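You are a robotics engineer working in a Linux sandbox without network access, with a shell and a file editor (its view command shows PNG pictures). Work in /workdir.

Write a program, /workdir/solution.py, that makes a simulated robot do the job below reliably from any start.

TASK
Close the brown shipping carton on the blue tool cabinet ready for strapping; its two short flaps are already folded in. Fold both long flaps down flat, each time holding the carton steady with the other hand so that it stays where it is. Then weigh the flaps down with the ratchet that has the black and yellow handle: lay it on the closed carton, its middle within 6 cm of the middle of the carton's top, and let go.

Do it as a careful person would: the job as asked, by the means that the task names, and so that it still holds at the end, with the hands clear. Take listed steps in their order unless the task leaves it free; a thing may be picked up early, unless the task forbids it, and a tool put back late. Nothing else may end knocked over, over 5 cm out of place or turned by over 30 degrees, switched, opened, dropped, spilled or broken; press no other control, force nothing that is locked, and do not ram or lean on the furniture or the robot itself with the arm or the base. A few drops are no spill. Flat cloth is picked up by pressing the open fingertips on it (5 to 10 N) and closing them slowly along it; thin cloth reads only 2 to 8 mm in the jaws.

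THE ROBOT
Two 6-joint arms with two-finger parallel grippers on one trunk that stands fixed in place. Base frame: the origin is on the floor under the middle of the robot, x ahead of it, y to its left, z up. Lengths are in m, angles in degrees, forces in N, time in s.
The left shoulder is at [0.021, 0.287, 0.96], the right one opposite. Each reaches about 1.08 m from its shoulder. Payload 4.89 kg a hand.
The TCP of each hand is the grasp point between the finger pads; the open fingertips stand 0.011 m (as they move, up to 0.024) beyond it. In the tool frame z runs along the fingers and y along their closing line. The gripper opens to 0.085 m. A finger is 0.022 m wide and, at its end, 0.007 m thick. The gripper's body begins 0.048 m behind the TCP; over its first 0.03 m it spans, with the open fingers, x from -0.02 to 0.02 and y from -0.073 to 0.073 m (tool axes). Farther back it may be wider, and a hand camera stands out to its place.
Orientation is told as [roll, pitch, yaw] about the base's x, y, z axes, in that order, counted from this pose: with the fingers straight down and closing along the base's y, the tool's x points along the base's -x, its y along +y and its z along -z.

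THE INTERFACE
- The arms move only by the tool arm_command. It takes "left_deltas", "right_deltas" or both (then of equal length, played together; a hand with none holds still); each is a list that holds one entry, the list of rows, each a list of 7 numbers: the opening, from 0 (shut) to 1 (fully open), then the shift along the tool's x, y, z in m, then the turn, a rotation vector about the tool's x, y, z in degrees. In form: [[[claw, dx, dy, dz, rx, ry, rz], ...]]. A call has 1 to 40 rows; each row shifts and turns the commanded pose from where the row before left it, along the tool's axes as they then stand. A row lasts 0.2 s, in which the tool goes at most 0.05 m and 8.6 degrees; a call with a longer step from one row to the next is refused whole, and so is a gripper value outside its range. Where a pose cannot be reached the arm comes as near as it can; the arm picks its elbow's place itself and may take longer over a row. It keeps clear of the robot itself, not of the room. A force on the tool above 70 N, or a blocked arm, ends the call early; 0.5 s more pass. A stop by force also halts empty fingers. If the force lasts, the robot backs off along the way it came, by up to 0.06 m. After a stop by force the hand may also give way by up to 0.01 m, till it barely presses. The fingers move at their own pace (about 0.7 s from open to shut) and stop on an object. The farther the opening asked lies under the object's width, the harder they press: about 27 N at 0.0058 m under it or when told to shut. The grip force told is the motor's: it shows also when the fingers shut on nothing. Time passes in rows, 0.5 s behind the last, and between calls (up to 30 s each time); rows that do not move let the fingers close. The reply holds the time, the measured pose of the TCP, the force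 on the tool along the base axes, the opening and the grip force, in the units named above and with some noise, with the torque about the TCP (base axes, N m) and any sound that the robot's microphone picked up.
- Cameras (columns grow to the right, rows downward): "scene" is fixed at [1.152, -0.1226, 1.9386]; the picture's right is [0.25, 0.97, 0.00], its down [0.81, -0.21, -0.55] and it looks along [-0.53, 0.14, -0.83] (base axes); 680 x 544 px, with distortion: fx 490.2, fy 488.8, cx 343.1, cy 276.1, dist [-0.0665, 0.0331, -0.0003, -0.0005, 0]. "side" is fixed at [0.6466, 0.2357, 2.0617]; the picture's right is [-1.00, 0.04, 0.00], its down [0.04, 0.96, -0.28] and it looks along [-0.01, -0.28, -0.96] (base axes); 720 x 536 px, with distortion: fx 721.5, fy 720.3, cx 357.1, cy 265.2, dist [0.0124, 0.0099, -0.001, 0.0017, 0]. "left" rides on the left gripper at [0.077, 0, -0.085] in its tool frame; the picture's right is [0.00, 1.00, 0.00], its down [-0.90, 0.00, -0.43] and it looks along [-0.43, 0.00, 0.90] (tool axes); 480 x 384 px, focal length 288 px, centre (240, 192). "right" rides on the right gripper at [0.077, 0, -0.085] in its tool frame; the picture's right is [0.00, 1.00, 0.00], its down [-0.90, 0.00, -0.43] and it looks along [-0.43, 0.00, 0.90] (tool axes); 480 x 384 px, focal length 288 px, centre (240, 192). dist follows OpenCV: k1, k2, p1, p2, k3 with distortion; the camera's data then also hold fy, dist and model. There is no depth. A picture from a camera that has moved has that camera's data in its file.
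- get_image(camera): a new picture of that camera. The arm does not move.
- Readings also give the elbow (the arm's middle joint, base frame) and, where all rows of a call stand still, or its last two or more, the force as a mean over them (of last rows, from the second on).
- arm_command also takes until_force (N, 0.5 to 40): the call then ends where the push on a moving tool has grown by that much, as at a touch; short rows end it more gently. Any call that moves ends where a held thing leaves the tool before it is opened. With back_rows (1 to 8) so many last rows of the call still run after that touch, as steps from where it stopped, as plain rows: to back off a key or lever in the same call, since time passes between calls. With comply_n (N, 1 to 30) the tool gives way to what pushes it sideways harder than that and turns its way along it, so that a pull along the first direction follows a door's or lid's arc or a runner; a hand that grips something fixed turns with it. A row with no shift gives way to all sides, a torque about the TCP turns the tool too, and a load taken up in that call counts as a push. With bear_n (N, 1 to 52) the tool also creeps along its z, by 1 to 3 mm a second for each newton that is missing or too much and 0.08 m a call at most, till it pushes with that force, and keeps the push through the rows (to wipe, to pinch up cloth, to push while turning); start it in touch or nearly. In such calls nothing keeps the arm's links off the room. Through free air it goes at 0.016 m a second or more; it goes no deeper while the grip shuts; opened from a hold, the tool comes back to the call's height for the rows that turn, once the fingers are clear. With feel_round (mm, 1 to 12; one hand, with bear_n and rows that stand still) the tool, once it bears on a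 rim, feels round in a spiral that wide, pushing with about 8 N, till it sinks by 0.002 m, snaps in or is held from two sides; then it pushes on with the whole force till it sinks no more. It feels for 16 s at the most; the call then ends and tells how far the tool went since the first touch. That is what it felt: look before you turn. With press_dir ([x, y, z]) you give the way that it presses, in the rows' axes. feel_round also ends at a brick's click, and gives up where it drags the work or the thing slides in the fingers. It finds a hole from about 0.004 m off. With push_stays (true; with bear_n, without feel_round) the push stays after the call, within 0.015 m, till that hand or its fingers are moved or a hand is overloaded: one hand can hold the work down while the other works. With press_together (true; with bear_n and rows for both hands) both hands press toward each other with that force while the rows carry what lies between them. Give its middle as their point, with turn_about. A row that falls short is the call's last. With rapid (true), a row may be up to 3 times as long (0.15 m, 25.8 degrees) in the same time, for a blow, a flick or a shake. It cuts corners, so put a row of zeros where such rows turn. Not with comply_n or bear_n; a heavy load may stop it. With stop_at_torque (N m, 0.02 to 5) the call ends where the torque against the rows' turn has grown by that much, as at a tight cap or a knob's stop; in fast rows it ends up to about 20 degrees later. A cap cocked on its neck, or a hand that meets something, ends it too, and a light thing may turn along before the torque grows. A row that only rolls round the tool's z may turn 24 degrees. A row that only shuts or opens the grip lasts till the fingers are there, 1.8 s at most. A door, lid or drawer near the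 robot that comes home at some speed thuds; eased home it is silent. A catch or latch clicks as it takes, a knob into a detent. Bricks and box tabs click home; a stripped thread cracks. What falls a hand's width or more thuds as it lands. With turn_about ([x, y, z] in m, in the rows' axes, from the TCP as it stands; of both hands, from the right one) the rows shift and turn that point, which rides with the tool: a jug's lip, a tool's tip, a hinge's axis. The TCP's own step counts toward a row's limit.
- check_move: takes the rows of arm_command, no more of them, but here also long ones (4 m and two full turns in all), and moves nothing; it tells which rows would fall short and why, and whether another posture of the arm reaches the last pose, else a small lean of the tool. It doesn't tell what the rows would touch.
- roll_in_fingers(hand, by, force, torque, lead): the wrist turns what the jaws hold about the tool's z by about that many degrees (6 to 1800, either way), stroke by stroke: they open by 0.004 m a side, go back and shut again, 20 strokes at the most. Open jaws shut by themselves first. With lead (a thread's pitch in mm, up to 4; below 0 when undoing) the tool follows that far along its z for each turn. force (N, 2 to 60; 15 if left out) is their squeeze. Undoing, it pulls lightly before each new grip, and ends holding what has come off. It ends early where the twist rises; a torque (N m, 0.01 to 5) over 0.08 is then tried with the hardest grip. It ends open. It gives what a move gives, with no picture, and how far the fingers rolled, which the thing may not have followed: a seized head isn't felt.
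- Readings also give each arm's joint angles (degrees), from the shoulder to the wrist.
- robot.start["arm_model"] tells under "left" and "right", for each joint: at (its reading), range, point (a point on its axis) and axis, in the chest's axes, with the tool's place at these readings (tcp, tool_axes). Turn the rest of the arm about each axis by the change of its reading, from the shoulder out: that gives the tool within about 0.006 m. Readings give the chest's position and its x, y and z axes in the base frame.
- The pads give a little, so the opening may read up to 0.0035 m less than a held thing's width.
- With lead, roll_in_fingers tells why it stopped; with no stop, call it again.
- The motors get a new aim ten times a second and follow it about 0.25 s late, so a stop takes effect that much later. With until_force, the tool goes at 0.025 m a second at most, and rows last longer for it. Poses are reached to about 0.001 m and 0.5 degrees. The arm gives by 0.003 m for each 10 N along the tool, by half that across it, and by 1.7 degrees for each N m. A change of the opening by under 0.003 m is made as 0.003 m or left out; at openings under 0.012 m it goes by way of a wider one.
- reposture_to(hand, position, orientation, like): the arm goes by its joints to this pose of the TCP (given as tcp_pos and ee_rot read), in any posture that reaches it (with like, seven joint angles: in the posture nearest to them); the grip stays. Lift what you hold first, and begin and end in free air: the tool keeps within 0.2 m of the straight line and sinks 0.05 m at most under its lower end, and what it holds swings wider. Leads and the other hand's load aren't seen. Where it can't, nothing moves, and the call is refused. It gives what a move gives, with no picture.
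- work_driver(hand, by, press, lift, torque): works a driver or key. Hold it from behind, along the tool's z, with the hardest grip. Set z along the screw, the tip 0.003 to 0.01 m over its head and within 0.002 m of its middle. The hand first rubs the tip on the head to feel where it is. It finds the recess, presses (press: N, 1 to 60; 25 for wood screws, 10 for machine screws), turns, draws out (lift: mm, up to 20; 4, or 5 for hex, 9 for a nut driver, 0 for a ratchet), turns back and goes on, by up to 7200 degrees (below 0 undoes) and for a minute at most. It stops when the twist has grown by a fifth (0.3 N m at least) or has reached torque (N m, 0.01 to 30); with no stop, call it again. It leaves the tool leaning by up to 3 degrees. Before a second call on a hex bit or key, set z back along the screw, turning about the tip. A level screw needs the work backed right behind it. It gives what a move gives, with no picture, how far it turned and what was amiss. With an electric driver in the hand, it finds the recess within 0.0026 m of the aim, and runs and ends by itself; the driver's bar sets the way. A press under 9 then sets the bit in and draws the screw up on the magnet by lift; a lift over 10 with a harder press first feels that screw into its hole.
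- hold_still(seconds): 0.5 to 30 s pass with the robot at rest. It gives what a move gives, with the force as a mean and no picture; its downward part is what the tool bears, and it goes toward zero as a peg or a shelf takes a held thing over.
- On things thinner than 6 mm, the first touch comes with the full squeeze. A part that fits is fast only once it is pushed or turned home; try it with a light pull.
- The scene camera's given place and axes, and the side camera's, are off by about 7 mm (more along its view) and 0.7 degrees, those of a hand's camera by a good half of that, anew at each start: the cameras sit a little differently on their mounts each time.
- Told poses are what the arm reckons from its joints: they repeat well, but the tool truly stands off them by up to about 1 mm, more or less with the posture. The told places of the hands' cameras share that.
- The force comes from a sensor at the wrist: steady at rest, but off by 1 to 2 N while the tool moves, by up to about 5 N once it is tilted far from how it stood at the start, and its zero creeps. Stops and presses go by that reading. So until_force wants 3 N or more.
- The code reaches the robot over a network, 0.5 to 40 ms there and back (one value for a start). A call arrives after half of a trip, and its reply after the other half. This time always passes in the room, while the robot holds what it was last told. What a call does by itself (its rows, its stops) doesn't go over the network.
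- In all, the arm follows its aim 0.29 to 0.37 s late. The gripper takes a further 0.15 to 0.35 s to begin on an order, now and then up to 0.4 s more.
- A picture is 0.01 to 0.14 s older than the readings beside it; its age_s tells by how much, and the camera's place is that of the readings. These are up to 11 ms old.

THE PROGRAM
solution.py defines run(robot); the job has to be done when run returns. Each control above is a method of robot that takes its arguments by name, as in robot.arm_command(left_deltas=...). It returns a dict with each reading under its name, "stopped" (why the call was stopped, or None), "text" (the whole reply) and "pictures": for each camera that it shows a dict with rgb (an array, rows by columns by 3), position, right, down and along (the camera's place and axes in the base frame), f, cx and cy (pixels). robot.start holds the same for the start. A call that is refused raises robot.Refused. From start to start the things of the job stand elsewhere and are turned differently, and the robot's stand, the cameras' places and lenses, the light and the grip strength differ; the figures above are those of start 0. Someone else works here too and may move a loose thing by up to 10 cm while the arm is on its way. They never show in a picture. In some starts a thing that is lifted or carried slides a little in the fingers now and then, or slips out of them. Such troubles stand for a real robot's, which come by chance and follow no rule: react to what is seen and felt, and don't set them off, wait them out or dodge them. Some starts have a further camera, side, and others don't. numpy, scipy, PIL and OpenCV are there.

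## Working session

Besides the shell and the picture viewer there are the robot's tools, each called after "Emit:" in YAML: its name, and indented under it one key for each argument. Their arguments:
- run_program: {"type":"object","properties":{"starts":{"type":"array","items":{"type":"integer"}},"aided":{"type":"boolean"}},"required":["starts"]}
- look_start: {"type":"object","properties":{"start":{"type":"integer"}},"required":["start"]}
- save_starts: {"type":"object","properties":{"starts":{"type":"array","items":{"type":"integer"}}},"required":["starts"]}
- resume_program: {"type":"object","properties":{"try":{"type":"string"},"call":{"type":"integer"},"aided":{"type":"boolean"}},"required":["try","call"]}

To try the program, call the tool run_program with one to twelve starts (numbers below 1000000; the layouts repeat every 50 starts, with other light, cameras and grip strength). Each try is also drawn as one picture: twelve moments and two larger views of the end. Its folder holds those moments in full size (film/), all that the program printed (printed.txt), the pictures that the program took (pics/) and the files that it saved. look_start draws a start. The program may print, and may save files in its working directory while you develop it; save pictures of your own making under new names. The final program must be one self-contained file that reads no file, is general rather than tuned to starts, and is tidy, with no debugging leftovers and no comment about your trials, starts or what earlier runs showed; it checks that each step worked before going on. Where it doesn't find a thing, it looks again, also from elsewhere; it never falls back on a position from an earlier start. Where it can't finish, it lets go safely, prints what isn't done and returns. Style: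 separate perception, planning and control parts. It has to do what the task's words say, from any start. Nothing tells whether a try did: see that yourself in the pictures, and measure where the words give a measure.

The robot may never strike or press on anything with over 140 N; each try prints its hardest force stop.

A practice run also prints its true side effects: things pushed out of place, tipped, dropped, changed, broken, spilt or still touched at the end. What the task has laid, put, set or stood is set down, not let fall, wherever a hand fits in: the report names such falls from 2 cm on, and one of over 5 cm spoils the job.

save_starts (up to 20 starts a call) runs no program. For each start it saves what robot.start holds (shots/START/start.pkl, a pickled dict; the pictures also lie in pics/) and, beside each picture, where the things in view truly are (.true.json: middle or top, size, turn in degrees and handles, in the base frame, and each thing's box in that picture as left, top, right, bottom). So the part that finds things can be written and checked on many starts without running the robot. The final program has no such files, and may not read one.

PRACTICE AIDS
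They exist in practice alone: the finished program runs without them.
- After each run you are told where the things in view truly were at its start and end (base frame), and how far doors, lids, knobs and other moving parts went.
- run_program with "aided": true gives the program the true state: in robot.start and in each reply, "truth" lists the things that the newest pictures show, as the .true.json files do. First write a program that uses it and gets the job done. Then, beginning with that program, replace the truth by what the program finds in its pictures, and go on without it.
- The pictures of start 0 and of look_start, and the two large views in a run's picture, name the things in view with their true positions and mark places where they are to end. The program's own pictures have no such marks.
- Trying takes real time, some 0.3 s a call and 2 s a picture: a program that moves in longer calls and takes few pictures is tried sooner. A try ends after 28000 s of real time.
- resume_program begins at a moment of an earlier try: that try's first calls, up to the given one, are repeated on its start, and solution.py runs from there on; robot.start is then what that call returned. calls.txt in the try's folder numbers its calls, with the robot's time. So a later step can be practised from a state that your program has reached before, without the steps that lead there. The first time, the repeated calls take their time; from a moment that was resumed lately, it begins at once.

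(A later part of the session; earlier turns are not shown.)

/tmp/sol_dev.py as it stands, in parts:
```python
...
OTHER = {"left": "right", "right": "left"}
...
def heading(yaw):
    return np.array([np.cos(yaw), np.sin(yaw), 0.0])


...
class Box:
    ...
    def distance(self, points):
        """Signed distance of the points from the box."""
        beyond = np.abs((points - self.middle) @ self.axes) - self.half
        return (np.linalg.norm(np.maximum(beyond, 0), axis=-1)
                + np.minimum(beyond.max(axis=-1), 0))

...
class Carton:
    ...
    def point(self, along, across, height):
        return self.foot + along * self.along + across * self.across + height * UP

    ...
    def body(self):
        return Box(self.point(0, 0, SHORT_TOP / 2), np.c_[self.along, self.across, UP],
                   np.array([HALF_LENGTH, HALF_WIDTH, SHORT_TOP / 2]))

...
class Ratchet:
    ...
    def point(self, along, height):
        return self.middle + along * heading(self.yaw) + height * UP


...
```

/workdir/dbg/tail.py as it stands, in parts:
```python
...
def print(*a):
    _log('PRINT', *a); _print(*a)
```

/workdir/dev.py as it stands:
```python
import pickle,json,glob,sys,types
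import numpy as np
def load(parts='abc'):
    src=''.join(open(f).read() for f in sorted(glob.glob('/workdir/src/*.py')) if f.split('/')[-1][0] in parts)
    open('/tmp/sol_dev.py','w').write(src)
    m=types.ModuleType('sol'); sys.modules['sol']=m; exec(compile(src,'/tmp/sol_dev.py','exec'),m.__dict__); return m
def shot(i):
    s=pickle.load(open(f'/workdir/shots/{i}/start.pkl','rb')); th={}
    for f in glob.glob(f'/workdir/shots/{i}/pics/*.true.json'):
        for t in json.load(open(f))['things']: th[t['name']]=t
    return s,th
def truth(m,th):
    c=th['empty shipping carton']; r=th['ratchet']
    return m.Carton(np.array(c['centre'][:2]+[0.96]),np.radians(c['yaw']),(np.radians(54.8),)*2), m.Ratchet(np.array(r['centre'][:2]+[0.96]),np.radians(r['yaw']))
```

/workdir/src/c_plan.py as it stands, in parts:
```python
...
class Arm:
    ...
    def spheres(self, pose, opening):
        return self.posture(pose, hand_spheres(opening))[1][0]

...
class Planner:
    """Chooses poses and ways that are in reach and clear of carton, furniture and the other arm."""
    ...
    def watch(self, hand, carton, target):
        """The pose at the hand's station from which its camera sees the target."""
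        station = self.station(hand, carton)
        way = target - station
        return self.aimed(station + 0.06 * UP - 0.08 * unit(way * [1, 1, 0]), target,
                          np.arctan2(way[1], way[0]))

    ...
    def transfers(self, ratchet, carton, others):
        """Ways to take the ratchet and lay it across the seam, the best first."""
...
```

```bash
cd /workdir && cat runs/009_start0/log.txt | cut -c1-230 | head -84
```

```text
[0] survey True [806.3  66.8 958.5] 0.1 [54.5 54.2] agr 0.99 err [ 6.3 -0.2 -1.5  0.1] [-35.2, -35.2, -90.0] F [[0.0, 0.0, 0.0], [0.0, 0.0, 0.0]]
    [4] play left 13  [ 388.9  337.9 1455. ] [-25.  -38.7 -32.7] w 85.3 F [0.6, 2.0, -0.9] o [0.0, 0.0, 0.3] 0.1 
    [8] play right 15  [ 385.3 -333.3 1461.2] [ 33.4 -35.5  43.4] w 85.3 F [-0.8, 0.8, 3.0] o [0.2, 1.5, -0.7] 0.0 
[8] survey True [804.8  64.8 960.1] -0.1 [54.5 54.4] agr 0.99 err [ 4.8 -2.2  0.1 -0.1] [-35.2, -35.2, -90.0] F [[0.2, 1.5, -0.7], [-0.8, 0.8, 3.0]]
    [18] play right 26  [ 574.1   26.8 1168.6] [  0.2 -54.2 -89.6] w 55.2 F [0.8, -1.9, 0.5] o [0.1, 2.1, -0.6] 0.2 
[18] survey True [802.5  64.6 959.1] -0.2 [54.3 55. ] agr 0.96 err [ 2.5 -2.4 -0.9 -0.2] [-35.2, -35.2, -90.0, -90.0] F [[0.1, 2.1, -0.6], [0.8, -1.9, 0.5]]
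    [21] play right 11 [6.0] [ 615.    24.8 1148.9] [ -0.3 -54.1 -90.1] w 55.2 F [0.7, -1.4, 0.6] o [0.3, 1.9, -0.6] 0.0 
    force right [ 0.7 -1.4  0.4]
    [28] play right 40 [3.5] [ 637.3   24.6 1149.3] [ -0.3 -54.  -90.1] w 55.6 F [-0.7, -1.3, 0.2] o [0.3, 1.8, -0.6] 0.1 stopped in row 25 (right hand): the force on the tool changed by as mu
    [33] play right 32 [6.0] [ 637.    24.8 1132.5] [ -0.1 -54.2 -90.3] w 55.6 F [2.1, -1.7, 2.6] o [0.2, 2.0, -0.6] 0.0 stopped in row 22 (right hand): the force on the tool changed by as mu
    [35] play right 10 [8.672098962501083] [ 637.5   24.7 1131.6] [  0.2 -54.6 -90.3] w 56.4 F [-2.3, -1.0, 8.1] o [0.3, 1.9, -0.5] 0.1 
    force right [-2.  -1.1  8. ]
[36] survey True [803.   62.9 959.8] -0.2 [54.2 54.3] agr 0.90 err [ 3.  -4.1 -0.2 -0.2] [-35.4, -35.4, -90.0, -90.0] F [[0.3, 1.9, -0.5], [-2.0, -1.1, 8.0]]
[36] held right off seat [-3.1 -0.3 -2.1] inward [ 1. -0.  0.] tilt 54
    [42] play left 18  [ 750.3  162.1 1278.3] [ -12.9   -7.5 -115.6] w 0.0 F [0.1, 1.5, 0.4] o [-1.5, -2.9, 8.0] 5.0 
    [48] play left 28 [4.5] [ 749.5  101.3 1182.9] [ -13.4   -7.5 -115.5] w 0.0 F [-0.1, 0.7, 0.2] o [0.6, -1.1, 8.4] 6.0 
    [51] play left 24 [3.5] [ 749.2  100.8 1174.1] [ -13.4   -7.5 -115.5] w 0.0 F [0.4, 1.3, 0.6] o [0.3, -0.9, 8.4] 5.3 stopped in row 14 (left hand): the force on the tool changed by as muc
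[51] folded left 1 level 0.9586 tilt 15 holder F [0.3, -0.9, 8.4]
    [53] play left 8  [ 750.9  162.3 1279.1] [ -13.    -7.3 -116. ] w 0.0 F [-0.5, 1.8, -0.6] o [-0.8, -3.2, 7.8] 5.5 
    [55] play right 4  [ 638.8   24.6 1128. ] [ -0.1 -54.  -90.3] w 64.0 F [0.7, -1.1, 3.4] o [-0.3, 1.7, -0.5] 21.4 
    [57] play right 5  [ 576.7   25.2 1168.1] [ -0.1 -54.1 -90.3] w 63.1 F [1.2, -1.1, 0.0] o [-0.8, 1.2, 0.0] 21.3 
    [61] play left 18  [ 389.1  337.8 1456.3] [-25.3 -38.3 -33.5] w 85.3 F [-0.3, 1.4, -0.8] o [1.3, -1.7, -0.1] 0.1 
    [67] play right 26  [ 387.  -332.9 1462.7] [ 33.4 -35.3  43.6] w 85.3 F [0.0, 0.4, 2.4] o [0.1, 2.0, -0.2] 0.1 
[67] survey True [805.2  65.4 958.6] -0.1 [54.  0.] agr 0.99 err [ 4.2 -1.6 -1.4 -0.1] [-35.8, -90.0, -90.0, -90.0] F [[0.1, 2.0, -0.2], [0.0, 0.4, 2.4]]
    [73] play left 13  [ 582.9  125.  1178.6] [ -0.2 -45.  -89.9] w 55.2 F [1.2, 1.4, -1.2] o [-0.4, 0.3, 3.5] 0.1 
[73] survey True [802.8  63.7 958.6] 0.0 [54.2  0. ] agr 0.99 err [ 1.8 -3.3 -1.4  0. ] [-35.8, -90.0, -90.0, -90.0] F [[1.2, 1.4, -1.2], [-0.4, 0.3, 3.5]]
    [76] play left 10 [6.0] [ 621.   125.8 1157.7] [ -0.2 -45.  -89.9] w 55.2 F [0.6, 1.2, -1.4] o [-0.6, 0.2, 3.8] 0.1 
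    force left [ 0.9  1.5 -1.4]
    [83] play left 39 [3.5] [ 643.5  125.8 1157.3] [ -0.2 -44.9 -89.9] w 55.6 F [0.1, 0.8, -1.7] o [-0.3, 0.0, 3.1] 0.1 stopped in row 26 (left hand): the force on the tool changed by as muc
    [87] play left 32 [6.0] [ 643.2  126.  1144.1] [ -0.2 -45.  -89.9] w 55.6 F [0.8, 0.9, -1.5] o [-0.2, 0.2, 3.3] 0.0 stopped in row 16 (left hand): the force on the tool changed by as muc
    [90] play left 10 [6.91792585923768] [ 643.8  125.5 1141.5] [ -0.2 -45.1 -89.9] w 56.8 F [-4.7, 0.3, 5.3] o [-0.1, 0.1, 3.1] 0.0 
    force left [-4.4  0.6  5.3]
[91] survey True [802.6  62.8 958.6] 0.0 [54.3  0. ] agr 0.97 err [ 1.6 -4.2 -1.4  0. ] [-36.0, -90.0, -90.0, -90.0] F [[-4.4, 0.6, 5.3], [-0.4, 0.3, 3.4]]
[91] held left off seat [-2.6 -0.1 -0.9] inward [ 1. -0.  0.] tilt 45
    [95] play right 14  [ 748.2  -39.6 1274.3] [ 27.9 -11.2  78.3] w 0.0 F [-0.8, 0.6, 2.2] o [-4.6, 1.5, 5.2] 6.8 
    [101] play right 28 [4.5] [ 747.6   17.9 1181.3] [ 27.7 -11.5  77.7] w 0.0 F [0.1, 1.0, 3.3] o [-3.0, 0.6, 5.6] 8.1 
    [104] play right 24 [3.5] [ 747.1   17.1 1175.3] [ 27.8 -11.5  77.7] w 0.0 F [-0.3, 0.2, 3.1] o [-3.0, 0.7, 6.0] 7.8 stopped in row 11 (right hand): the force on the tool changed by as mu
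[104] folded right -1 level 0.9593 tilt 30 holder F [-3.0, 0.7, 6.0]
    [106] play right 7  [ 749.2  -39.9 1274.9] [ 28.  -10.8  78.1] w 0.0 F [-0.7, 1.1, 2.1] o [-1.7, 1.8, 5.9] 7.8 
    [108] play left 4  [ 645.8  125.7 1137.3] [ -0.1 -45.5 -89.8] w 64.0 F [-0.2, 1.4, 1.5] o [-1.1, 0.6, 2.3] 19.8 
    [109] play left 5  [ 582.4  126.3 1177.4] [  0.  -44.7 -90. ] w 63.6 F [1.3, 1.3, -1.5] o [-0.7, 0.7, 2.9] 19.3 
    [113] play right 14  [ 384.5 -332.4 1461. ] [ 33.4 -35.5  43.6] w 84.8 F [-0.3, 0.4, 2.4] o [0.7, 1.1, -1.6] 0.0 
    [116] play left 13  [ 390.2  338.1 1455.1] [-25.3 -38.3 -33.8] w 85.3 F [0.0, 2.2, -1.1] o [-0.6, 0.2, 3.0] 0.1 
[116] survey True [806.5  64.1 959.3] -0.1 [0. 0.] agr 1.00 err [ 4.5 -2.9 -0.7 -0.1] [-90.0, -90.0, -90.0, -90.0] F [[0.0, 2.2, -1.1], [-0.6, 0.2, 3.0]]
[116] survey True [806.9  64.4 959.3] -0.1 [0. 0.] agr 1.00 err [ 4.9 -2.6 -0.7 -0.1] [-90.0, -90.0, -90.0, -90.0] F [[0.0, 2.2, -1.1], [-0.6, 0.2, 3.0]]
  ratchet scene (array([ 899.2, -174.9,  959.3]), '84') err [-6.4 -4.9 -0.1]
  ratchet right (array([ 895. , -170.5,  959.3]), '86') err [-2.5 -0.3  1.9]
  ratchet left None err 
  ratchet side (array([ 901.5, -173.4,  959.3]), '85') err [-4.7 -7.   0.9]
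    [122] play right 16  [ 852.9 -203.9 1136.2] [ -0.1 -13.2  -0.1] w 84.8 F [0.2, -0.8, 1.4] o [0.5, 1.9, -1.1] 0.0 
  ratchet right (array([ 896.2, -169.4,  959.3]), '85') err [-1.3 -1.4  1.1]
    [127] play right 20  [ 898.5 -150.7 1066.6] [ 36.   -2.8 -95. ] w 41.6 F [-1.8, 1.9, 3.1] o [0.1, 1.6, -1.1] 0.1 
    [130] play right 9 [4.5] [ 897.3 -150.8 1026.6] [ 35.9  -3.2 -94.8] w 41.6 F [-1.3, 1.7, 3.2] o [0.5, 2.0, -1.2] 0.0 
  collar None
PRINT Setback: the ratchet has been moved.
    [131] play right 4  [ 897.5 -152.  1067.4] [ 35.9  -3.2 -94.8] w 41.6 F [-1.1, 1.5, 3.5] o [0.6, 1.4, -1.1] 0.0 
    [137] play right 26  [ 384.8 -330.5 1462.6] [ 33.2 -35.9  43. ] w 85.3 F [-0.1, 0.4, 3.0] o [0.3, 1.8, -0.7] 0.0 
[137] survey True [806.8  64.6 959.3] -0.1 [0.1 0. ] agr 1.00 err [ 4.8 -2.4 -0.7 -0.1] [-90.0, -90.0, -90.0, -90.0] F [[0.3, 1.8, -0.7], [-0.1, 0.4, 3.0]]
  ratchet scene (array([ 974.7, -223.9,  959.3]), '104') err [-8.1 -3.7 -0.6]
  ratchet right (array([ 969.5, -221.5,  959.3]), '106') err [-4.5  0.7  1.3]
  ratchet left None err 
  ratchet side (array([ 977.1, -222.3,  959.3]), '106') err [-7.2 -6.4  0.6]
PRINT Setback: the ratchet is out of reach.
[137] survey True [806.6  64.3 959.3] -0.1 [0. 0.] agr 1.00 err [ 4.6 -2.7 -0.7 -0.1] [-90.0, -90.0, -90.0, -90.0] F [[0.3, 1.8, -0.7], [-0.1, 0.4, 3.0]]
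  ratchet scene (array([ 974.5, -224.1,  959.3]), '104') err [-8.2 -3.5 -0.5]
  ratchet right (array([ 969.3, -221. ,  959.3]), '106') err [-4.   0.8  1.3]
  ratchet left None err 
  ratchet side (array([ 977. , -222.5,  959.3]), '106') err [-7.4 -6.3  0.8]
PRINT Setback: the ratchet is out of reach.
[137] survey True [806.8  64.3 959.3] -0.1 [0. 0.] agr 1.00 err [ 4.8 -2.7 -0.7 -0.1] [-90.0, -90.0, -90.0, -90.0] F [[0.3, 1.8, -0.7], [-0.1, 0.4, 3.0]]
  ratchet scene (array([ 974.7, -224.1,  959.3]), '104') err [-8.4 -3.7 -0.5]
  ratchet right (array([ 969.3, -221.1,  959.3]), '106') err [-4.1  0.7  1.3]
  ratchet left None err 
  ratchet side (array([ 977.3, -222.6,  959.3]), '106') err [-7.6 -6.6  0.6]
PRINT Setback: the ratchet is out of reach.
[137] survey True [806.8  64.5 959.3] -0.1 [0. 0.] agr 1.00 err [ 4.8 -2.5 -0.7 -0.1] [-90.0, -90.0, -90.0, -90.0] F [[0.3, 1.8, -0.7], [-0.1, 0.4, 3.0]]
  ratchet scene (array([ 974.6, -223.9,  959.3]), '105') err [-8.1 -3.6 -0.5]
  ratchet right (array([ 970. , -220.8,  959.3]), '106') err [-4.   0.   1.2]
  ratchet left None err 
  ratchet side (array([ 977.1, -222.6,  959.3]), '106') err [-7.5 -6.4  0.6]
PRINT Setback: the ratchet is out of reach.
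[137] survey True [806.9  64.3 959.3] -0.1 [0. 0.] agr 1.00 err [ 4.9 -2.7 -0.7 -0.1] [-90.0, -90.0, -90.0, -90.0] F [[0.3, 1.8, -0.7], [-0.1, 0.4, 3.0]]
  ratchet scene (array([ 974.7, -224.2,  959.3]), '104') err [-8.4 -3.7 -0.6]
  ratchet right (array([ 969.4, -221.1,  959.3]), '106') err [-4.1  0.6  1.2]
```

View /workdir/runs/009_start0/film.png

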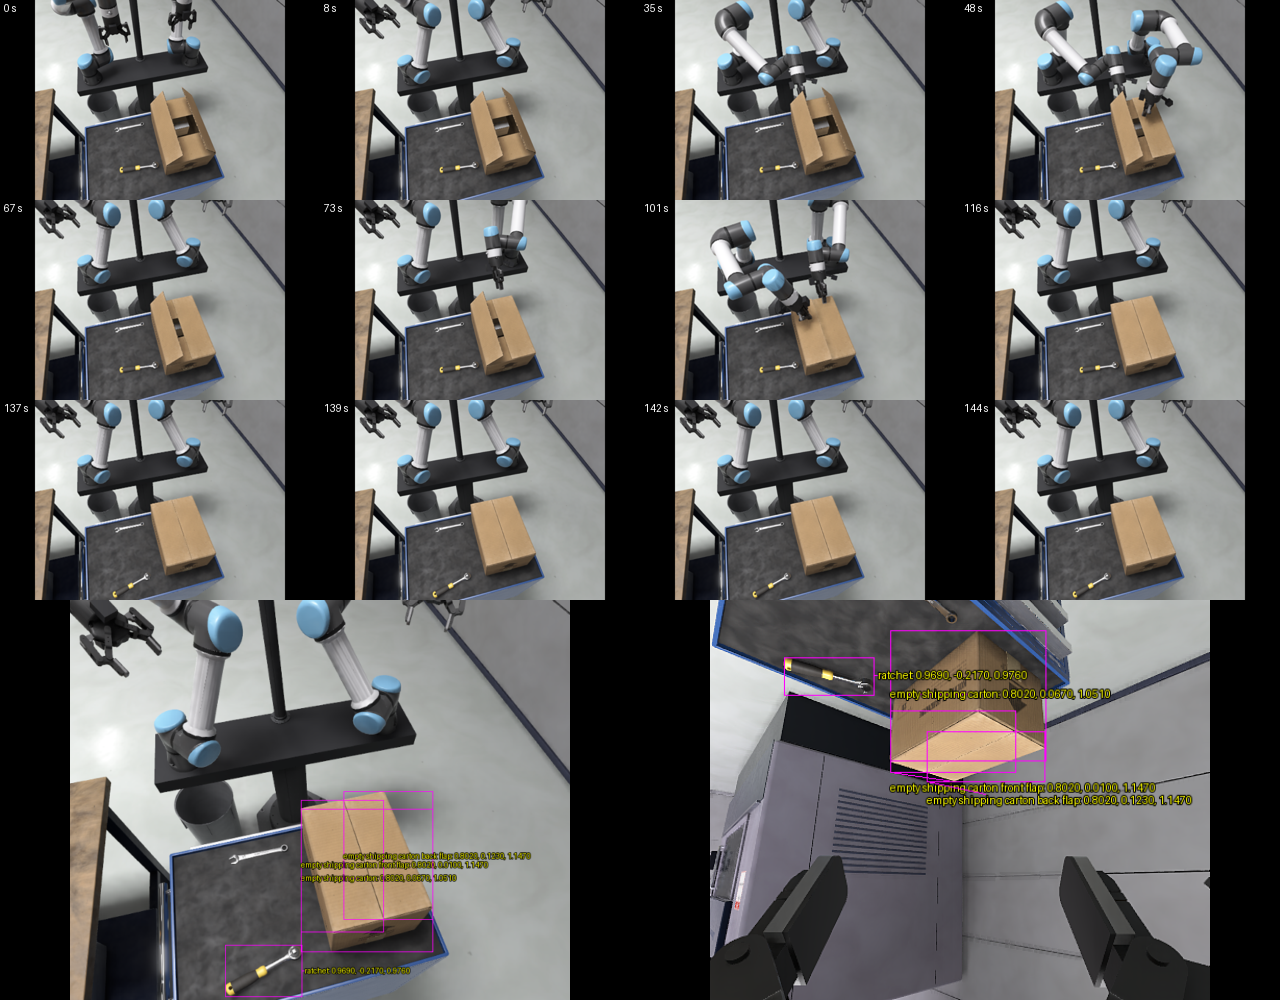

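```bash
cd /workdir && cat > t_moved.py <<'EOF'
import dev,time,sys,numpy as np
m=dev.load('ac'); np.set_printoptions(precision=2,suppress=True,linewidth=200)
rng=np.random.default_rng(1); N=0; bad=[]
for i in range(40):
    s,th=dev.shot(i); c,r=dev.truth(m,th); P=m.Planner(s); c=m.replace(c,rises=(0,0))
    oth={h:P.arms[m.OTHER[h]].spheres(P.watch(m.OTHER[h],c,c.top),0.085) for h in m.HANDS}
    wall=lambda q:min(c.body().distance(q.point(a,0.02)) for a in np.linspace(-0.09,0.09,7))
    far=lambda q:min(np.linalg.norm((q.point(0.032,0)-P.arms[h].base)[:2]) for h in m.HANDS)
    out=[]
    for k in range(int(sys.argv[1])):
        q=m.Ratchet(r.middle+rng.uniform(0.05,0.1)*m.heading(rng.uniform(0,6.283)),r.yaw+rng.uniform(-0.45,0.45))
        if wall(q)<0.022: continue
        N+=1
        if next(P.transfers(q,c,oth),None) is None: out.append('(r%.2f w%.3f)'%(far(q),c.body().distance(q.point(0.032,0.02)))); bad.append(i)
    if out: print(i,'r%.2f w%.3f'%(far(r),wall(r)),*out)
print(len(bad),'of',N)
EOF
time python3 t_moved.py 10
```

```text
27 r0.84 w0.069 (r0.80 w0.052)
1 of 348
real	3m36.487s
user	3m35.958s
sys	0m0.496s
```

Emit:
run_program:
  starts: [2,3,4,5,6,7]
  aided: true

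```text
start 2: the program ran to its end; ended at 266 s after 143 calls; force stops 0; side effects: none; picture: runs/010_start2/film.png
truly, at the start (base frame, m): empty shipping carton middle [0.711, -0.199, 1.051], turned -180.0 degrees; empty shipping carton front flap middle [0.71, -0.119, 1.192], turned to -35.2 degrees (shut -90.0, open 60.0); empty shipping carton back flap middle [0.712, -0.279, 1.192], turned to -35.2 degrees (shut -90.0, open 60.0); ratchet middle [0.603, 0.223, 0.976], turned 27.0 degrees; empty shipping carton right flap middle [0.605, -0.2, 1.142], turned to -90.0 degrees (shut -90.0, open 60.0); aluminium block middle [0.651, -0.2, 1.016], turned 91.0 degrees
truly, at the end (base frame, m): empty shipping carton middle [0.714, -0.199, 1.051], turned -180.0 degrees; empty shipping carton front flap middle [0.713, -0.142, 1.147], turned to -90.0 degrees (shut -90.0, open 60.0); empty shipping carton back flap middle [0.714, -0.255, 1.147], turned to -90.0 degrees (shut -90.0, open 60.0); ratchet middle [0.716, -0.206, 1.165], turned 91.0 degrees; empty shipping carton right flap middle [0.608, -0.2, 1.142], turned to -90.0 degrees (shut -90.0, open 60.0)
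truly, parts that move: empty shipping carton front flap turns from -90 (shut) to 60 (open) degrees: -35.2 at the start, -90 to -35.2 on the way, -90 at the end; empty shipping carton back flap turns from -90 (shut) to 60 (open) degrees: -35.2 at the start, -90 to -35.2 on the way, -90 at the end; empty shipping carton right flap turns from -90 (shut) to 60 (open) degrees: -90 at the start, -90 to -90 on the way, -90 at the end; empty shipping carton left flap turns from -90 (shut) to 60 (open) degrees: -90 at the start, -90 to -90 on the way, -90 at the end; top tool cabinet drawer slides from 0 (shut) to 375 (open) mm: 0 at the start, 0 to 0 on the way, 0 at the end; second tool cabinet drawer slides from 0 (shut) to 375 (open) mm: 0 at the start, 0 to 0 on the way, 0 at the end; spray bottle trigger turns from 0 (shut) to 20 (open) degrees: -0 at the start, -0 to -0 on the way, -0 at the end
Setback: the holding hand got no firm hold.
Setback: the ratchet has been moved.
Setback: the ratchet slipped out of the fingers stopped in row 23 (right hand): the held thing left the tool; the commanded pose is now the measured one.
Setback: the ratchet slipped out of the fingers stopped in row 6 (right hand): the held thing left the tool; the commanded pose is now the measured one.
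Done: the carton is closed and the ratchet lies on it.

start 3: the program ran to its end; ended at 161 s after 86 calls; force stops 0; side effects: none; picture: runs/010_start3/film.png
truly, at the start (base frame, m): empty shipping carton middle [0.606, -0.239, 1.051], turned -4.0 degrees; empty shipping carton front flap middle [0.6, -0.319, 1.192], turned to -35.2 degrees (shut -90.0, open 60.0); empty shipping carton back flap middle [0.612, -0.159, 1.192], turned to -35.2 degrees (shut -90.0, open 60.0); ratchet middle [0.556, 0.13, 0.976], turned -157.0 degrees; empty shipping carton left flap middle [0.5, -0.231, 1.142], turned to -90.0 degrees (shut -90.0, open 60.0); aluminium block middle [0.546, -0.235, 1.016], turned -94.0 degrees; empty shipping carton right flap middle [0.712, -0.247, 1.142], turned to -90.0 degrees (shut -90.0, open 60.0)
truly, at the end (base frame, m): empty shipping carton middle [0.607, -0.238, 1.051], turned -4.0 degrees; empty shipping carton front flap middle [0.603, -0.295, 1.147], turned to -90.0 degrees (shut -90.0, open 60.0); empty shipping carton back flap middle [0.611, -0.182, 1.147], turned to -90.0 degrees (shut -90.0, open 60.0); ratchet middle [0.609, -0.241, 1.165], turned -96.0 degrees; empty shipping carton left flap middle [0.501, -0.23, 1.142], turned to -90.0 degrees (shut -90.0, open 60.0); empty shipping carton right flap middle [0.713, -0.246, 1.142], turned to -90.0 degrees (shut -90.0, open 60.0)
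truly, parts that move: empty shipping carton front flap turns from -90 (shut) to 60 (open) degrees: -35.2 at the start, -90 to -35.2 on the way, -90 at the end; empty shipping carton back flap turns from -90 (shut) to 60 (open) degrees: -35.2 at the start, -90 to -35.2 on the way, -90 at the end; empty shipping carton left flap turns from -90 (shut) to 60 (open) degrees: -90 at the start, -90 to -90 on the way, -90 at the end; empty shipping carton right flap turns from -90 (shut) to 60 (open) degrees: -90 at the start, -90 to -90 on the way, -90 at the end; top tool cabinet drawer slides from 0 (shut) to 375 (open) mm: 0 at the start, 0 to 0 on the way, 0 at the end; spray bottle trigger turns from 0 (shut) to 20 (open) degrees: -0 at the start, -0 to -0 on the way, -0 at the end
Done: the carton is closed and the ratchet lies on it.

start 4: the program ran to its end; ended at 177 s after 97 calls; force stops 0; side effects: none; picture: runs/010_start4/film.png
truly, at the start (base frame, m): empty shipping carton middle [0.573, -0.196, 1.051], turned 99.0 degrees; empty shipping carton front flap middle [0.652, -0.184, 1.192], turned to -35.2 degrees (shut -90.0, open 60.0); empty shipping carton back flap middle [0.494, -0.208, 1.192], turned to -35.2 degrees (shut -90.0, open 60.0); ratchet middle [0.647, 0.119, 0.976], turned 50.0 degrees; empty shipping carton left flap middle [0.589, -0.301, 1.142], turned to -90.0 degrees (shut -90.0, open 60.0); empty shipping carton right flap middle [0.557, -0.091, 1.142], turned to -90.0 degrees (shut -90.0, open 60.0); aluminium block middle [0.582, -0.255, 1.016], turned 9.0 degrees; aluminium block middle [0.564, -0.137, 1.016], turned 9.0 degrees
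truly, at the end (base frame, m): empty shipping carton middle [0.573, -0.198, 1.051], turned 99.0 degrees; empty shipping carton front flap middle [0.629, -0.189, 1.147], turned to -90.0 degrees (shut -90.0, open 60.0); empty shipping carton back flap middle [0.518, -0.206, 1.147], turned to -90.0 degrees (shut -90.0, open 60.0); ratchet middle [0.584, -0.196, 1.165], turned -12.0 degrees; empty shipping carton left flap middle [0.589, -0.302, 1.142], turned to -90.0 degrees (shut -90.0, open 60.0); empty shipping carton right flap middle [0.557, -0.093, 1.142], turned to -90.0 degrees (shut -90.0, open 60.0)
truly, parts that move: empty shipping carton front flap turns from -90 (shut) to 60 (open) degrees: -35.2 at the start, -90 to -35.2 on the way, -90 at the end; empty shipping carton back flap turns from -90 (shut) to 60 (open) degrees: -35.2 at the start, -90 to -35.2 on the way, -90 at the end; empty shipping carton left flap turns from -90 (shut) to 60 (open) degrees: -90 at the start, -90 to -90 on the way, -90 at the end; empty shipping carton right flap turns from -90 (shut) to 60 (open) degrees: -90 at the start, -90 to -90 on the way, -90 at the end; top tool cabinet drawer slides from 0 (shut) to 375 (open) mm: 0 at the start, 0 to 0 on the way, 0 at the end; second tool cabinet drawer slides from 0 (shut) to 375 (open) mm: 0 at the start, 0 to 0 on the way, 0 at the end
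Setback: the ratchet has been moved.
Done: the carton is closed and the ratchet lies on it.

start 5: the program ran to its end; ended at 157 s after 86 calls; force stops 0; side effects: none; picture: runs/010_start5/film.png
truly, at the start (base frame, m): empty shipping carton middle [0.668, -0.163, 1.051], turned -96.0 degrees; empty shipping carton front flap middle [0.588, -0.154, 1.192], turned to -35.2 degrees (shut -90.0, open 60.0); empty shipping carton back flap middle [0.748, -0.171, 1.192], turned to -35.2 degrees (shut -90.0, open 60.0); ratchet middle [0.529, 0.141, 0.976], turned 34.0 degrees; empty shipping carton right flap middle [0.657, -0.268, 1.142], turned to -90.0 degrees (shut -90.0, open 60.0); empty shipping carton left flap middle [0.679, -0.057, 1.142], turned to -90.0 degrees (shut -90.0, open 60.0)
truly, at the end (base frame, m): empty shipping carton middle [0.669, -0.164, 1.051], turned -96.0 degrees; empty shipping carton front flap middle [0.612, -0.158, 1.147], turned to -90.0 degrees (shut -90.0, open 60.0); empty shipping carton back flap middle [0.725, -0.17, 1.147], turned to -90.0 degrees (shut -90.0, open 60.0); ratchet middle [0.671, -0.165, 1.165], turned -7.0 degrees; empty shipping carton right flap middle [0.657, -0.269, 1.142], turned to -90.0 degrees (shut -90.0, open 60.0)
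truly, parts that move: empty shipping carton front flap turns from -90 (shut) to 60 (open) degrees: -35.2 at the start, -90 to -35.2 on the way, -90 at the end; empty shipping carton back flap turns from -90 (shut) to 60 (open) degrees: -35.2 at the start, -90 to -35.2 on the way, -90 at the end; empty shipping carton right flap turns from -90 (shut) to 60 (open) degrees: -90 at the start, -90 to -90 on the way, -90 at the end; empty shipping carton left flap turns from -90 (shut) to 60 (open) degrees: -90 at the start, -90 to -90 on the way, -90 at the end; top tool cabinet drawer slides from 0 (shut) to 375 (open) mm: 0 at the start, 0 to 0 on the way, 0 at the end; second tool cabinet drawer slides from 0 (shut) to 375 (open) mm: 0 at the start, 0 to 0 on the way, 0 at the end; third tool cabinet drawer slides from 0 (shut) to 375 (open) mm: 0 at the start, 0 to 0 on the way, 0 at the end
Done: the carton is closed and the ratchet lies on it.

start 6: the program ran to its end; ended at 180 s after 99 calls; force stops 0; side effects: none; picture: runs/010_start6/film.png
truly, at the start (base frame, m): empty shipping carton middle [0.6, 0.145, 1.051], turned 0.0 degrees; empty shipping carton front flap middle [0.6, 0.065, 1.192], turned to -35.2 degrees (shut -90.0, open 60.0); empty shipping carton back flap middle [0.6, 0.225, 1.192], turned to -35.2 degrees (shut -90.0, open 60.0); ratchet middle [0.736, -0.124, 0.976], turned -90.0 degrees; empty shipping carton left flap middle [0.494, 0.145, 1.142], turned to -90.0 degrees (shut -90.0, open 60.0); spanner middle [0.45, -0.105, 0.964], turned -90.0 degrees; aluminium block middle [0.54, 0.145, 1.016], turned -90.0 degrees; empty shipping carton right flap middle [0.706, 0.145, 1.142], turned to -90.0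 degrees (shut -90.0, open 60.0)
truly, at the end (base frame, m): empty shipping carton middle [0.603, 0.145, 1.051], turned 0.0 degrees; empty shipping carton front flap middle [0.603, 0.088, 1.147], turned to -90.0 degrees (shut -90.0, open 60.0); empty shipping carton back flap middle [0.603, 0.201, 1.147], turned to -90.0 degrees (shut -90.0, open 60.0); ratchet middle [0.599, 0.139, 1.165], turned -90.0 degrees; empty shipping carton left flap middle [0.497, 0.145, 1.142], turned to -90.0 degrees (shut -90.0, open 60.0)
truly, parts that move: empty shipping carton front flap turns from -90 (shut) to 60 (open) degrees: -35.2 at the start, -90 to -35.2 on the way, -90 at the end; empty shipping carton back flap turns from -90 (shut) to 60 (open) degrees: -35.2 at the start, -90 to -35.2 on the way, -90 at the end; empty shipping carton left flap turns from -90 (shut) to 60 (open) degrees: -90 at the start, -90 to -90 on the way, -90 at the end; empty shipping carton right flap turns from -90 (shut) to 60 (open) degrees: -90 at the start, -90 to -90 on the way, -90 at the end; top tool cabinet drawer slides from 0 (shut) to 375 (open) mm: 0 at the start, 0 to 0 on the way, 0 at the end; second tool cabinet drawer slides from 0 (shut) to 375 (open) mm: 0 at the start, 0 to 0 on the way, 0 at the end; third tool cabinet drawer slides from 0 (shut) to 375 (open) mm: 0 at the start, 0 to 0 on the way, 0 at the end
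Setback: the ratchet has been moved.
Done: the carton is closed and the ratchet lies on it.

start 7: the program ran to its end; ended at 162 s after 86 calls; force stops 0; side effects: none; picture: runs/010_start7/film.png
truly, at the start (base frame, m): empty shipping carton middle [0.572, -0.262, 1.051], turned -89.0 degrees; empty shipping carton front flap middle [0.492, -0.263, 1.192], turned to -35.2 degrees (shut -90.0, open 60.0); empty shipping carton back flap middle [0.652, -0.261, 1.192], turned to -35.2 degrees (shut -90.0, open 60.0); ratchet middle [0.604, 0.119, 0.976], turned -4.0 degrees; empty shipping carton right flap middle [0.573, -0.368, 1.142], turned to -90.0 degrees (shut -90.0, open 60.0); empty shipping carton left flap middle [0.571, -0.156, 1.142], turned to -90.0 degrees (shut -90.0, open 60.0); aluminium block middle [0.573, -0.322, 1.016], turned -179.0 degrees; aluminium block middle [0.572, -0.202, 1.016], turned -179.0 degrees
truly, at the end (base frame, m): empty shipping carton middle [0.572, -0.263, 1.051], turned -89.0 degrees; empty shipping carton front flap middle [0.515, -0.264, 1.147], turned to -90.0 degrees (shut -90.0, open 60.0); empty shipping carton back flap middle [0.628, -0.263, 1.147], turned to -90.0 degrees (shut -90.0, open 60.0); ratchet middle [0.578, -0.263, 1.165], turned 2.0 degrees; empty shipping carton right flap middle [0.573, -0.369, 1.142], turned to -90.0 degrees (shut -90.0, open 60.0); empty shipping carton left flap middle [0.57, -0.157, 1.142], turned to -90.0 degrees (shut -90.0, open 60.0); spray bottle trigger middle [0.476, 0.564, 1.105], turned to -0.0 degrees (shut 0.0, open 20.0); aluminium block middle [0.572, -0.323, 1.016], turned -179.0 degrees
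truly, parts that move: empty shipping carton front flap turns from -90 (shut) to 60 (open) degrees: -35.2 at the start, -90 to -35.2 on the way, -90 at the end; empty shipping carton back flap turns from -90 (shut) to 60 (open) degrees: -35.2 at the start, -90 to -35.2 on the way, -90 at the end; empty shipping carton right flap turns from -90 (shut) to 60 (open) degrees: -90 at the start, -90 to -90 on the way, -90 at the end; empty shipping carton left flap turns from -90 (shut) to 60 (open) degrees: -90 at the start, -90 to -90 on the way, -90 at the end; spray bottle trigger turns from 0 (shut) to 20 (open) degrees: -0 at the start, -0 to -0 on the way, -0 at the end; top tool cabinet drawer slides from 0 (shut) to 375 (open) mm: 0 at the start, 0 to 0 on the way, 0 at the end; second tool cabinet drawer slides from 0 (shut) to 375 (open) mm: 0 at the start, 0 to 0 on the way, 0 at the end
Done: the carton is closed and the ratchet lies on it.
```

```bash
cd /workdir && cat > lg.py <<'EOF'
import sys,glob,re
for d in sorted(glob.glob('runs/%s*'%sys.argv[1]),key=lambda d:int(d.split('start')[1])):
    L=open(d+'/log.txt').read().split('\n'); out=[]; un=None; bias=None
    for k,l in enumerate(L):
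        if l.startswith('    force') : 
            f=[float(x) for x in re.findall(r'-?\d+\.\d*',l)]
            if '[6.0]' in L[k-1]: bias=f
        if ' held ' in l and 'off seat' in l:
            inw=[float(x) for x in re.findall(r'-?\d+\.\d*',l.split('inward')[1])][:3]
            off=[float(x) for x in re.findall(r'-?\d+\.\d*',l.split('off seat')[1])][:3]
            out.append('| %s t%s seat %.0f,%.0f F %.1f,%.1f'%(l.split()[2][0],l.split()[-1],sum(a*b for a,b in zip(inw,off)),off[2],-sum(a*(b-c) for a,b,c in zip(inw,f,bias)),f[2]-bias[2]))
        if ' folded ' in l and 'level' in l:
            g=[float(x) for x in re.findall(r'-?\d+\.\d*',l.split('holder F')[1])]
            out.append('>%.1f,%.1f lv %.1f'%(-sum(a*(b-c) for a,b,c in zip(inw,g,bias)),g[2]-bias[2],1000*float(l.split('level')[1].split()[0])-960))
        if l.startswith('  ratchet') and 'play' in L[k-1]: out.append('R'+re.sub(r'\s+',' ',l.split('err')[1]).strip())
        if l.startswith('  collar'): out.append('c'+re.sub(r'\s+',' ',l[9:]).replace(' 0. ]',']'))
        if l.startswith('PRINT'): out.append('**'+l[6:].replace('Setback: ','')[:38])
    print(d.split('start')[1],*out)
EOF
python3 lg.py 010; grep -n -B9 -A3 "no firm" runs/010_start2/log.txt | cut -c1-220;  grep -A3 -B2 "slipped" runs/010_start2/log.txt | cut -c1-220
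```

```text
2 **the holding hand got no firm hold. | l t54 seat -1,-0 F 3.7,7.4 >1.9,7.5 lv -1.5 | r t45 seat -1,-1 F 1.8,7.8 >1.0,8.2 lv -0.7 R[-0.1 0.2 -0.2] cNone **the ratchet has been moved. R[ 0.6 0.5 -0.4] c[2.2 0.8] c[3.3 2.8] **the ratchet slipped out of the fingers R[-0.4 1. 0.5] c[2. 1.3] c[2.5 2.5] **the ratchet slipped out of the fingers R[-0.6 0.6 0.5] c[1.9 1.5] c[2.4 2.7] **Done: the carton is closed and the rat
3 | l t54 seat -2,-2 F 3.5,8.8 >0.6,8.7 lv -2.0 | r t45 seat 4,-2 F 1.6,8.4 >0.4,9.0 lv -0.8 R[-0.6 -0.5 0.7] c[2.3 1.5] c[2.2 1.1] **Done: the carton is closed and the rat
4 | l t54 seat 4,2 F 3.7,7.6 >1.1,8.4 lv -1.2 | l t45 seat 4,-2 F 2.3,8.2 >1.4,8.8 lv -0.9 R[-5.9 4.3 -0. ] cNone **the ratchet has been moved. R[-6.9 0.8 -0.1] c[ 2.7 -1.8] c[ 7.5 -4.1] **Done: the carton is closed and the rat
5 | l t54 seat 1,0 F 3.6,8.4 >1.5,8.9 lv -2.1 | l t45 seat -2,-2 F 2.3,8.0 >0.6,8.1 lv -2.1 R[-0.2 4.9 0.5] c[ 0.2 -5.7] c[ 0.1 -5.] **Done: the carton is closed and the rat
6 | l t54 seat 5,0 F 2.5,7.3 >1.8,7.7 lv -1.4 | r t45 seat 6,5 F 7.7,4.4 >7.6,6.4 lv -1.3 R[-4.8 -0.1 0.4] c[-1.2 -6.5] c[ -0.5 -17.4] **the ratchet has been moved. R[-4.8 0.1 0.5] c[ 1.7 -0.8] c[ 1.6 -1.1] **Done: the carton is closed and the rat
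7 | l t54 seat 3,-2 F 2.5,6.8 >1.3,8.9 lv -1.4 | l t45 seat 2,-3 F 2.7,7.7 >1.7,7.9 lv -0.7 R[-4.5 -0.9 0.5] c[ 3.7 -1.7] c[ 3.6 -1.6] **Done: the carton is closed and the rat
4-[8] survey True [ 714.1 -200.5  958.1] 0.7 [54.4 55.3] agr 0.98 err [ 3.1 -1.5 -1.9  0.7] [-35.2, -35.2, -90.0] F [[0.3, -2.4, 2.1], [-0.2, -0.4, -0.4]]
5-    [18] play left 30  [ 483.4 -162.3 1164.1] [  0.6 -53.8  90.5] w 55.2 F [-2.5, -2.0, 5.6] o [-0.4, 0.0, -0.5] 0.0 
6-[18] survey True [ 713.3 -200.6  958.3] 0.8 [54.3 55.2] agr 0.96 err [ 2.3 -1.6 -1.7  0.8] [-35.2, -35.2, -90.0, -90.0] F [[-2.5, -2.0, 5.6], [-0.4, 0.0, -0.5]]
7-    [22] play left 10 [6.0] [ 524.  -162.7 1147.2] [  0.5 -53.8  90.4] w 55.2 F [-2.1, -1.8, 4.6] o [0.0, -0.1, -1.0] 0.0 
8-    force left [-2.1 -1.7  4.8]
9-    [29] play left 39 [3.5] [ 548.5 -162.1 1147.6] [  0.6 -53.6  90.5] w 55.6 F [-2.6, -1.5, 4.0] o [0.2, -0.3, -0.9] 0.0 stopped in row 28 (left hand): the force on the tool changed by as muc
10-    [31] play left 32 [6.0] [ 548.1 -162.4 1145.1] [  1.  -54.1  91.1] w 55.6 F [-2.4, -1.5, 4.9] o [0.1, -0.7, -0.8] 0.1 stopped in row 5 (left hand): the force on the tool changed by as much
11-    [34] play left 10 [13.783462016715697] [ 548.  -162.7 1138.9] [  0.8 -53.6  90.9] w 57.2 F [-12.8, 1.5, 7.8] o [0.2, -0.2, -1.0] 0.0 
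12-    force left [-13.1  -0.9   7.3]
13:PRINT Setback: the holding hand got no firm hold.
14-    [36] play left 4  [ 551.5 -162.5 1135.8] [  1.  -54.1  90.6] w 64.8 F [-5.3, -0.7, 7.0] o [-0.4, -0.4, -0.9] 0.0 
15-    [38] play left 5  [ 485.5 -163.6 1165.7] [  0.7 -54.   90.9] w 63.6 F [-1.5, -1.7, 4.7] o [0.2, -0.1, -0.1] 0.1 
16-    [45] play left 30  [ 378.7  328.2 1463.1] [-42.6 -26.9 -58. ] w 85.2 F [0.5, -2.4, 2.2] o [0.0, -1.2, -0.3] 0.1 
    [195] play right 4  [632.  161.5 987.5] [ 9.1 -7.6 52. ] w 15.6 F [0.3, -0.7, 0.5] o [0.2, -1.7, 2.2] 0.0 
    [200] play right 39  [ 663.3   39.7 1220.3] [11.3 -4.8 65.5] w 0.0 F [0.4, 0.6, -0.4] o [0.4, -1.7, 2.0] 0.0 stopped in row 23 (right hand): the held thing left the tool; the comm
PRINT Setback: the ratchet slipped out of the fingers stopped in row 23 (right hand): the held thing left the tool; the commanded pose is now the measured one.
    [204] play right 15  [ 389.8 -343.5 1442.5] [ 16.1 -36.2  23.7] w 85.2 F [0.8, -0.9, -0.5] o [-0.4, -1.9, 1.4] 0.0 
[204] survey True [ 715.4 -199.2  959.3] 0.6 [0. 0.] agr 0.98 err [ 1.4 -0.2 -0.7  0.6] [-90.0, -90.0, -90.0, -90.0] F [[-0.4, -1.9, 1.4], [0.8, -0.9, -0.5]]
  ratchet scene None err 
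--
    [223] play right 4  [655.1  58.7 984.5] [-0.4 -0.1 65.6] w 15.6 F [0.2, -0.3, 0.1] o [0.3, -2.0, 1.5] 0.0 
    [225] play right 27  [ 649.5   53.4 1068.2] [ 0.2 -0.2 65.6] w 0.0 F [0.0, -0.5, -0.4] o [0.2, -2.0, 2.0] 0.1 stopped in row 6 (right hand): the held thing left the tool; the comma
PRINT Setback: the ratchet slipped out of the fingers stopped in row 6 (right hand): the held thing left the tool; the commanded pose is now the measured one.
    [229] play right 17  [ 390.  -342.9 1442.9] [ 16.1 -36.2  24.1] w 85.2 F [-0.9, -0.1, -0.7] o [-0.7, -1.8, 1.7] 0.1 
[229] survey True [ 715.5 -199.6  959.3] 0.6 [0. 0.] agr 0.98 err [ 1.5 -0.6 -0.7  0.6] [-90.0, -90.0, -90.0, -90.0] F [[-0.7, -1.8, 1.7], [-0.9, -0.1, -0.7]]
  ratchet scene None err 
```

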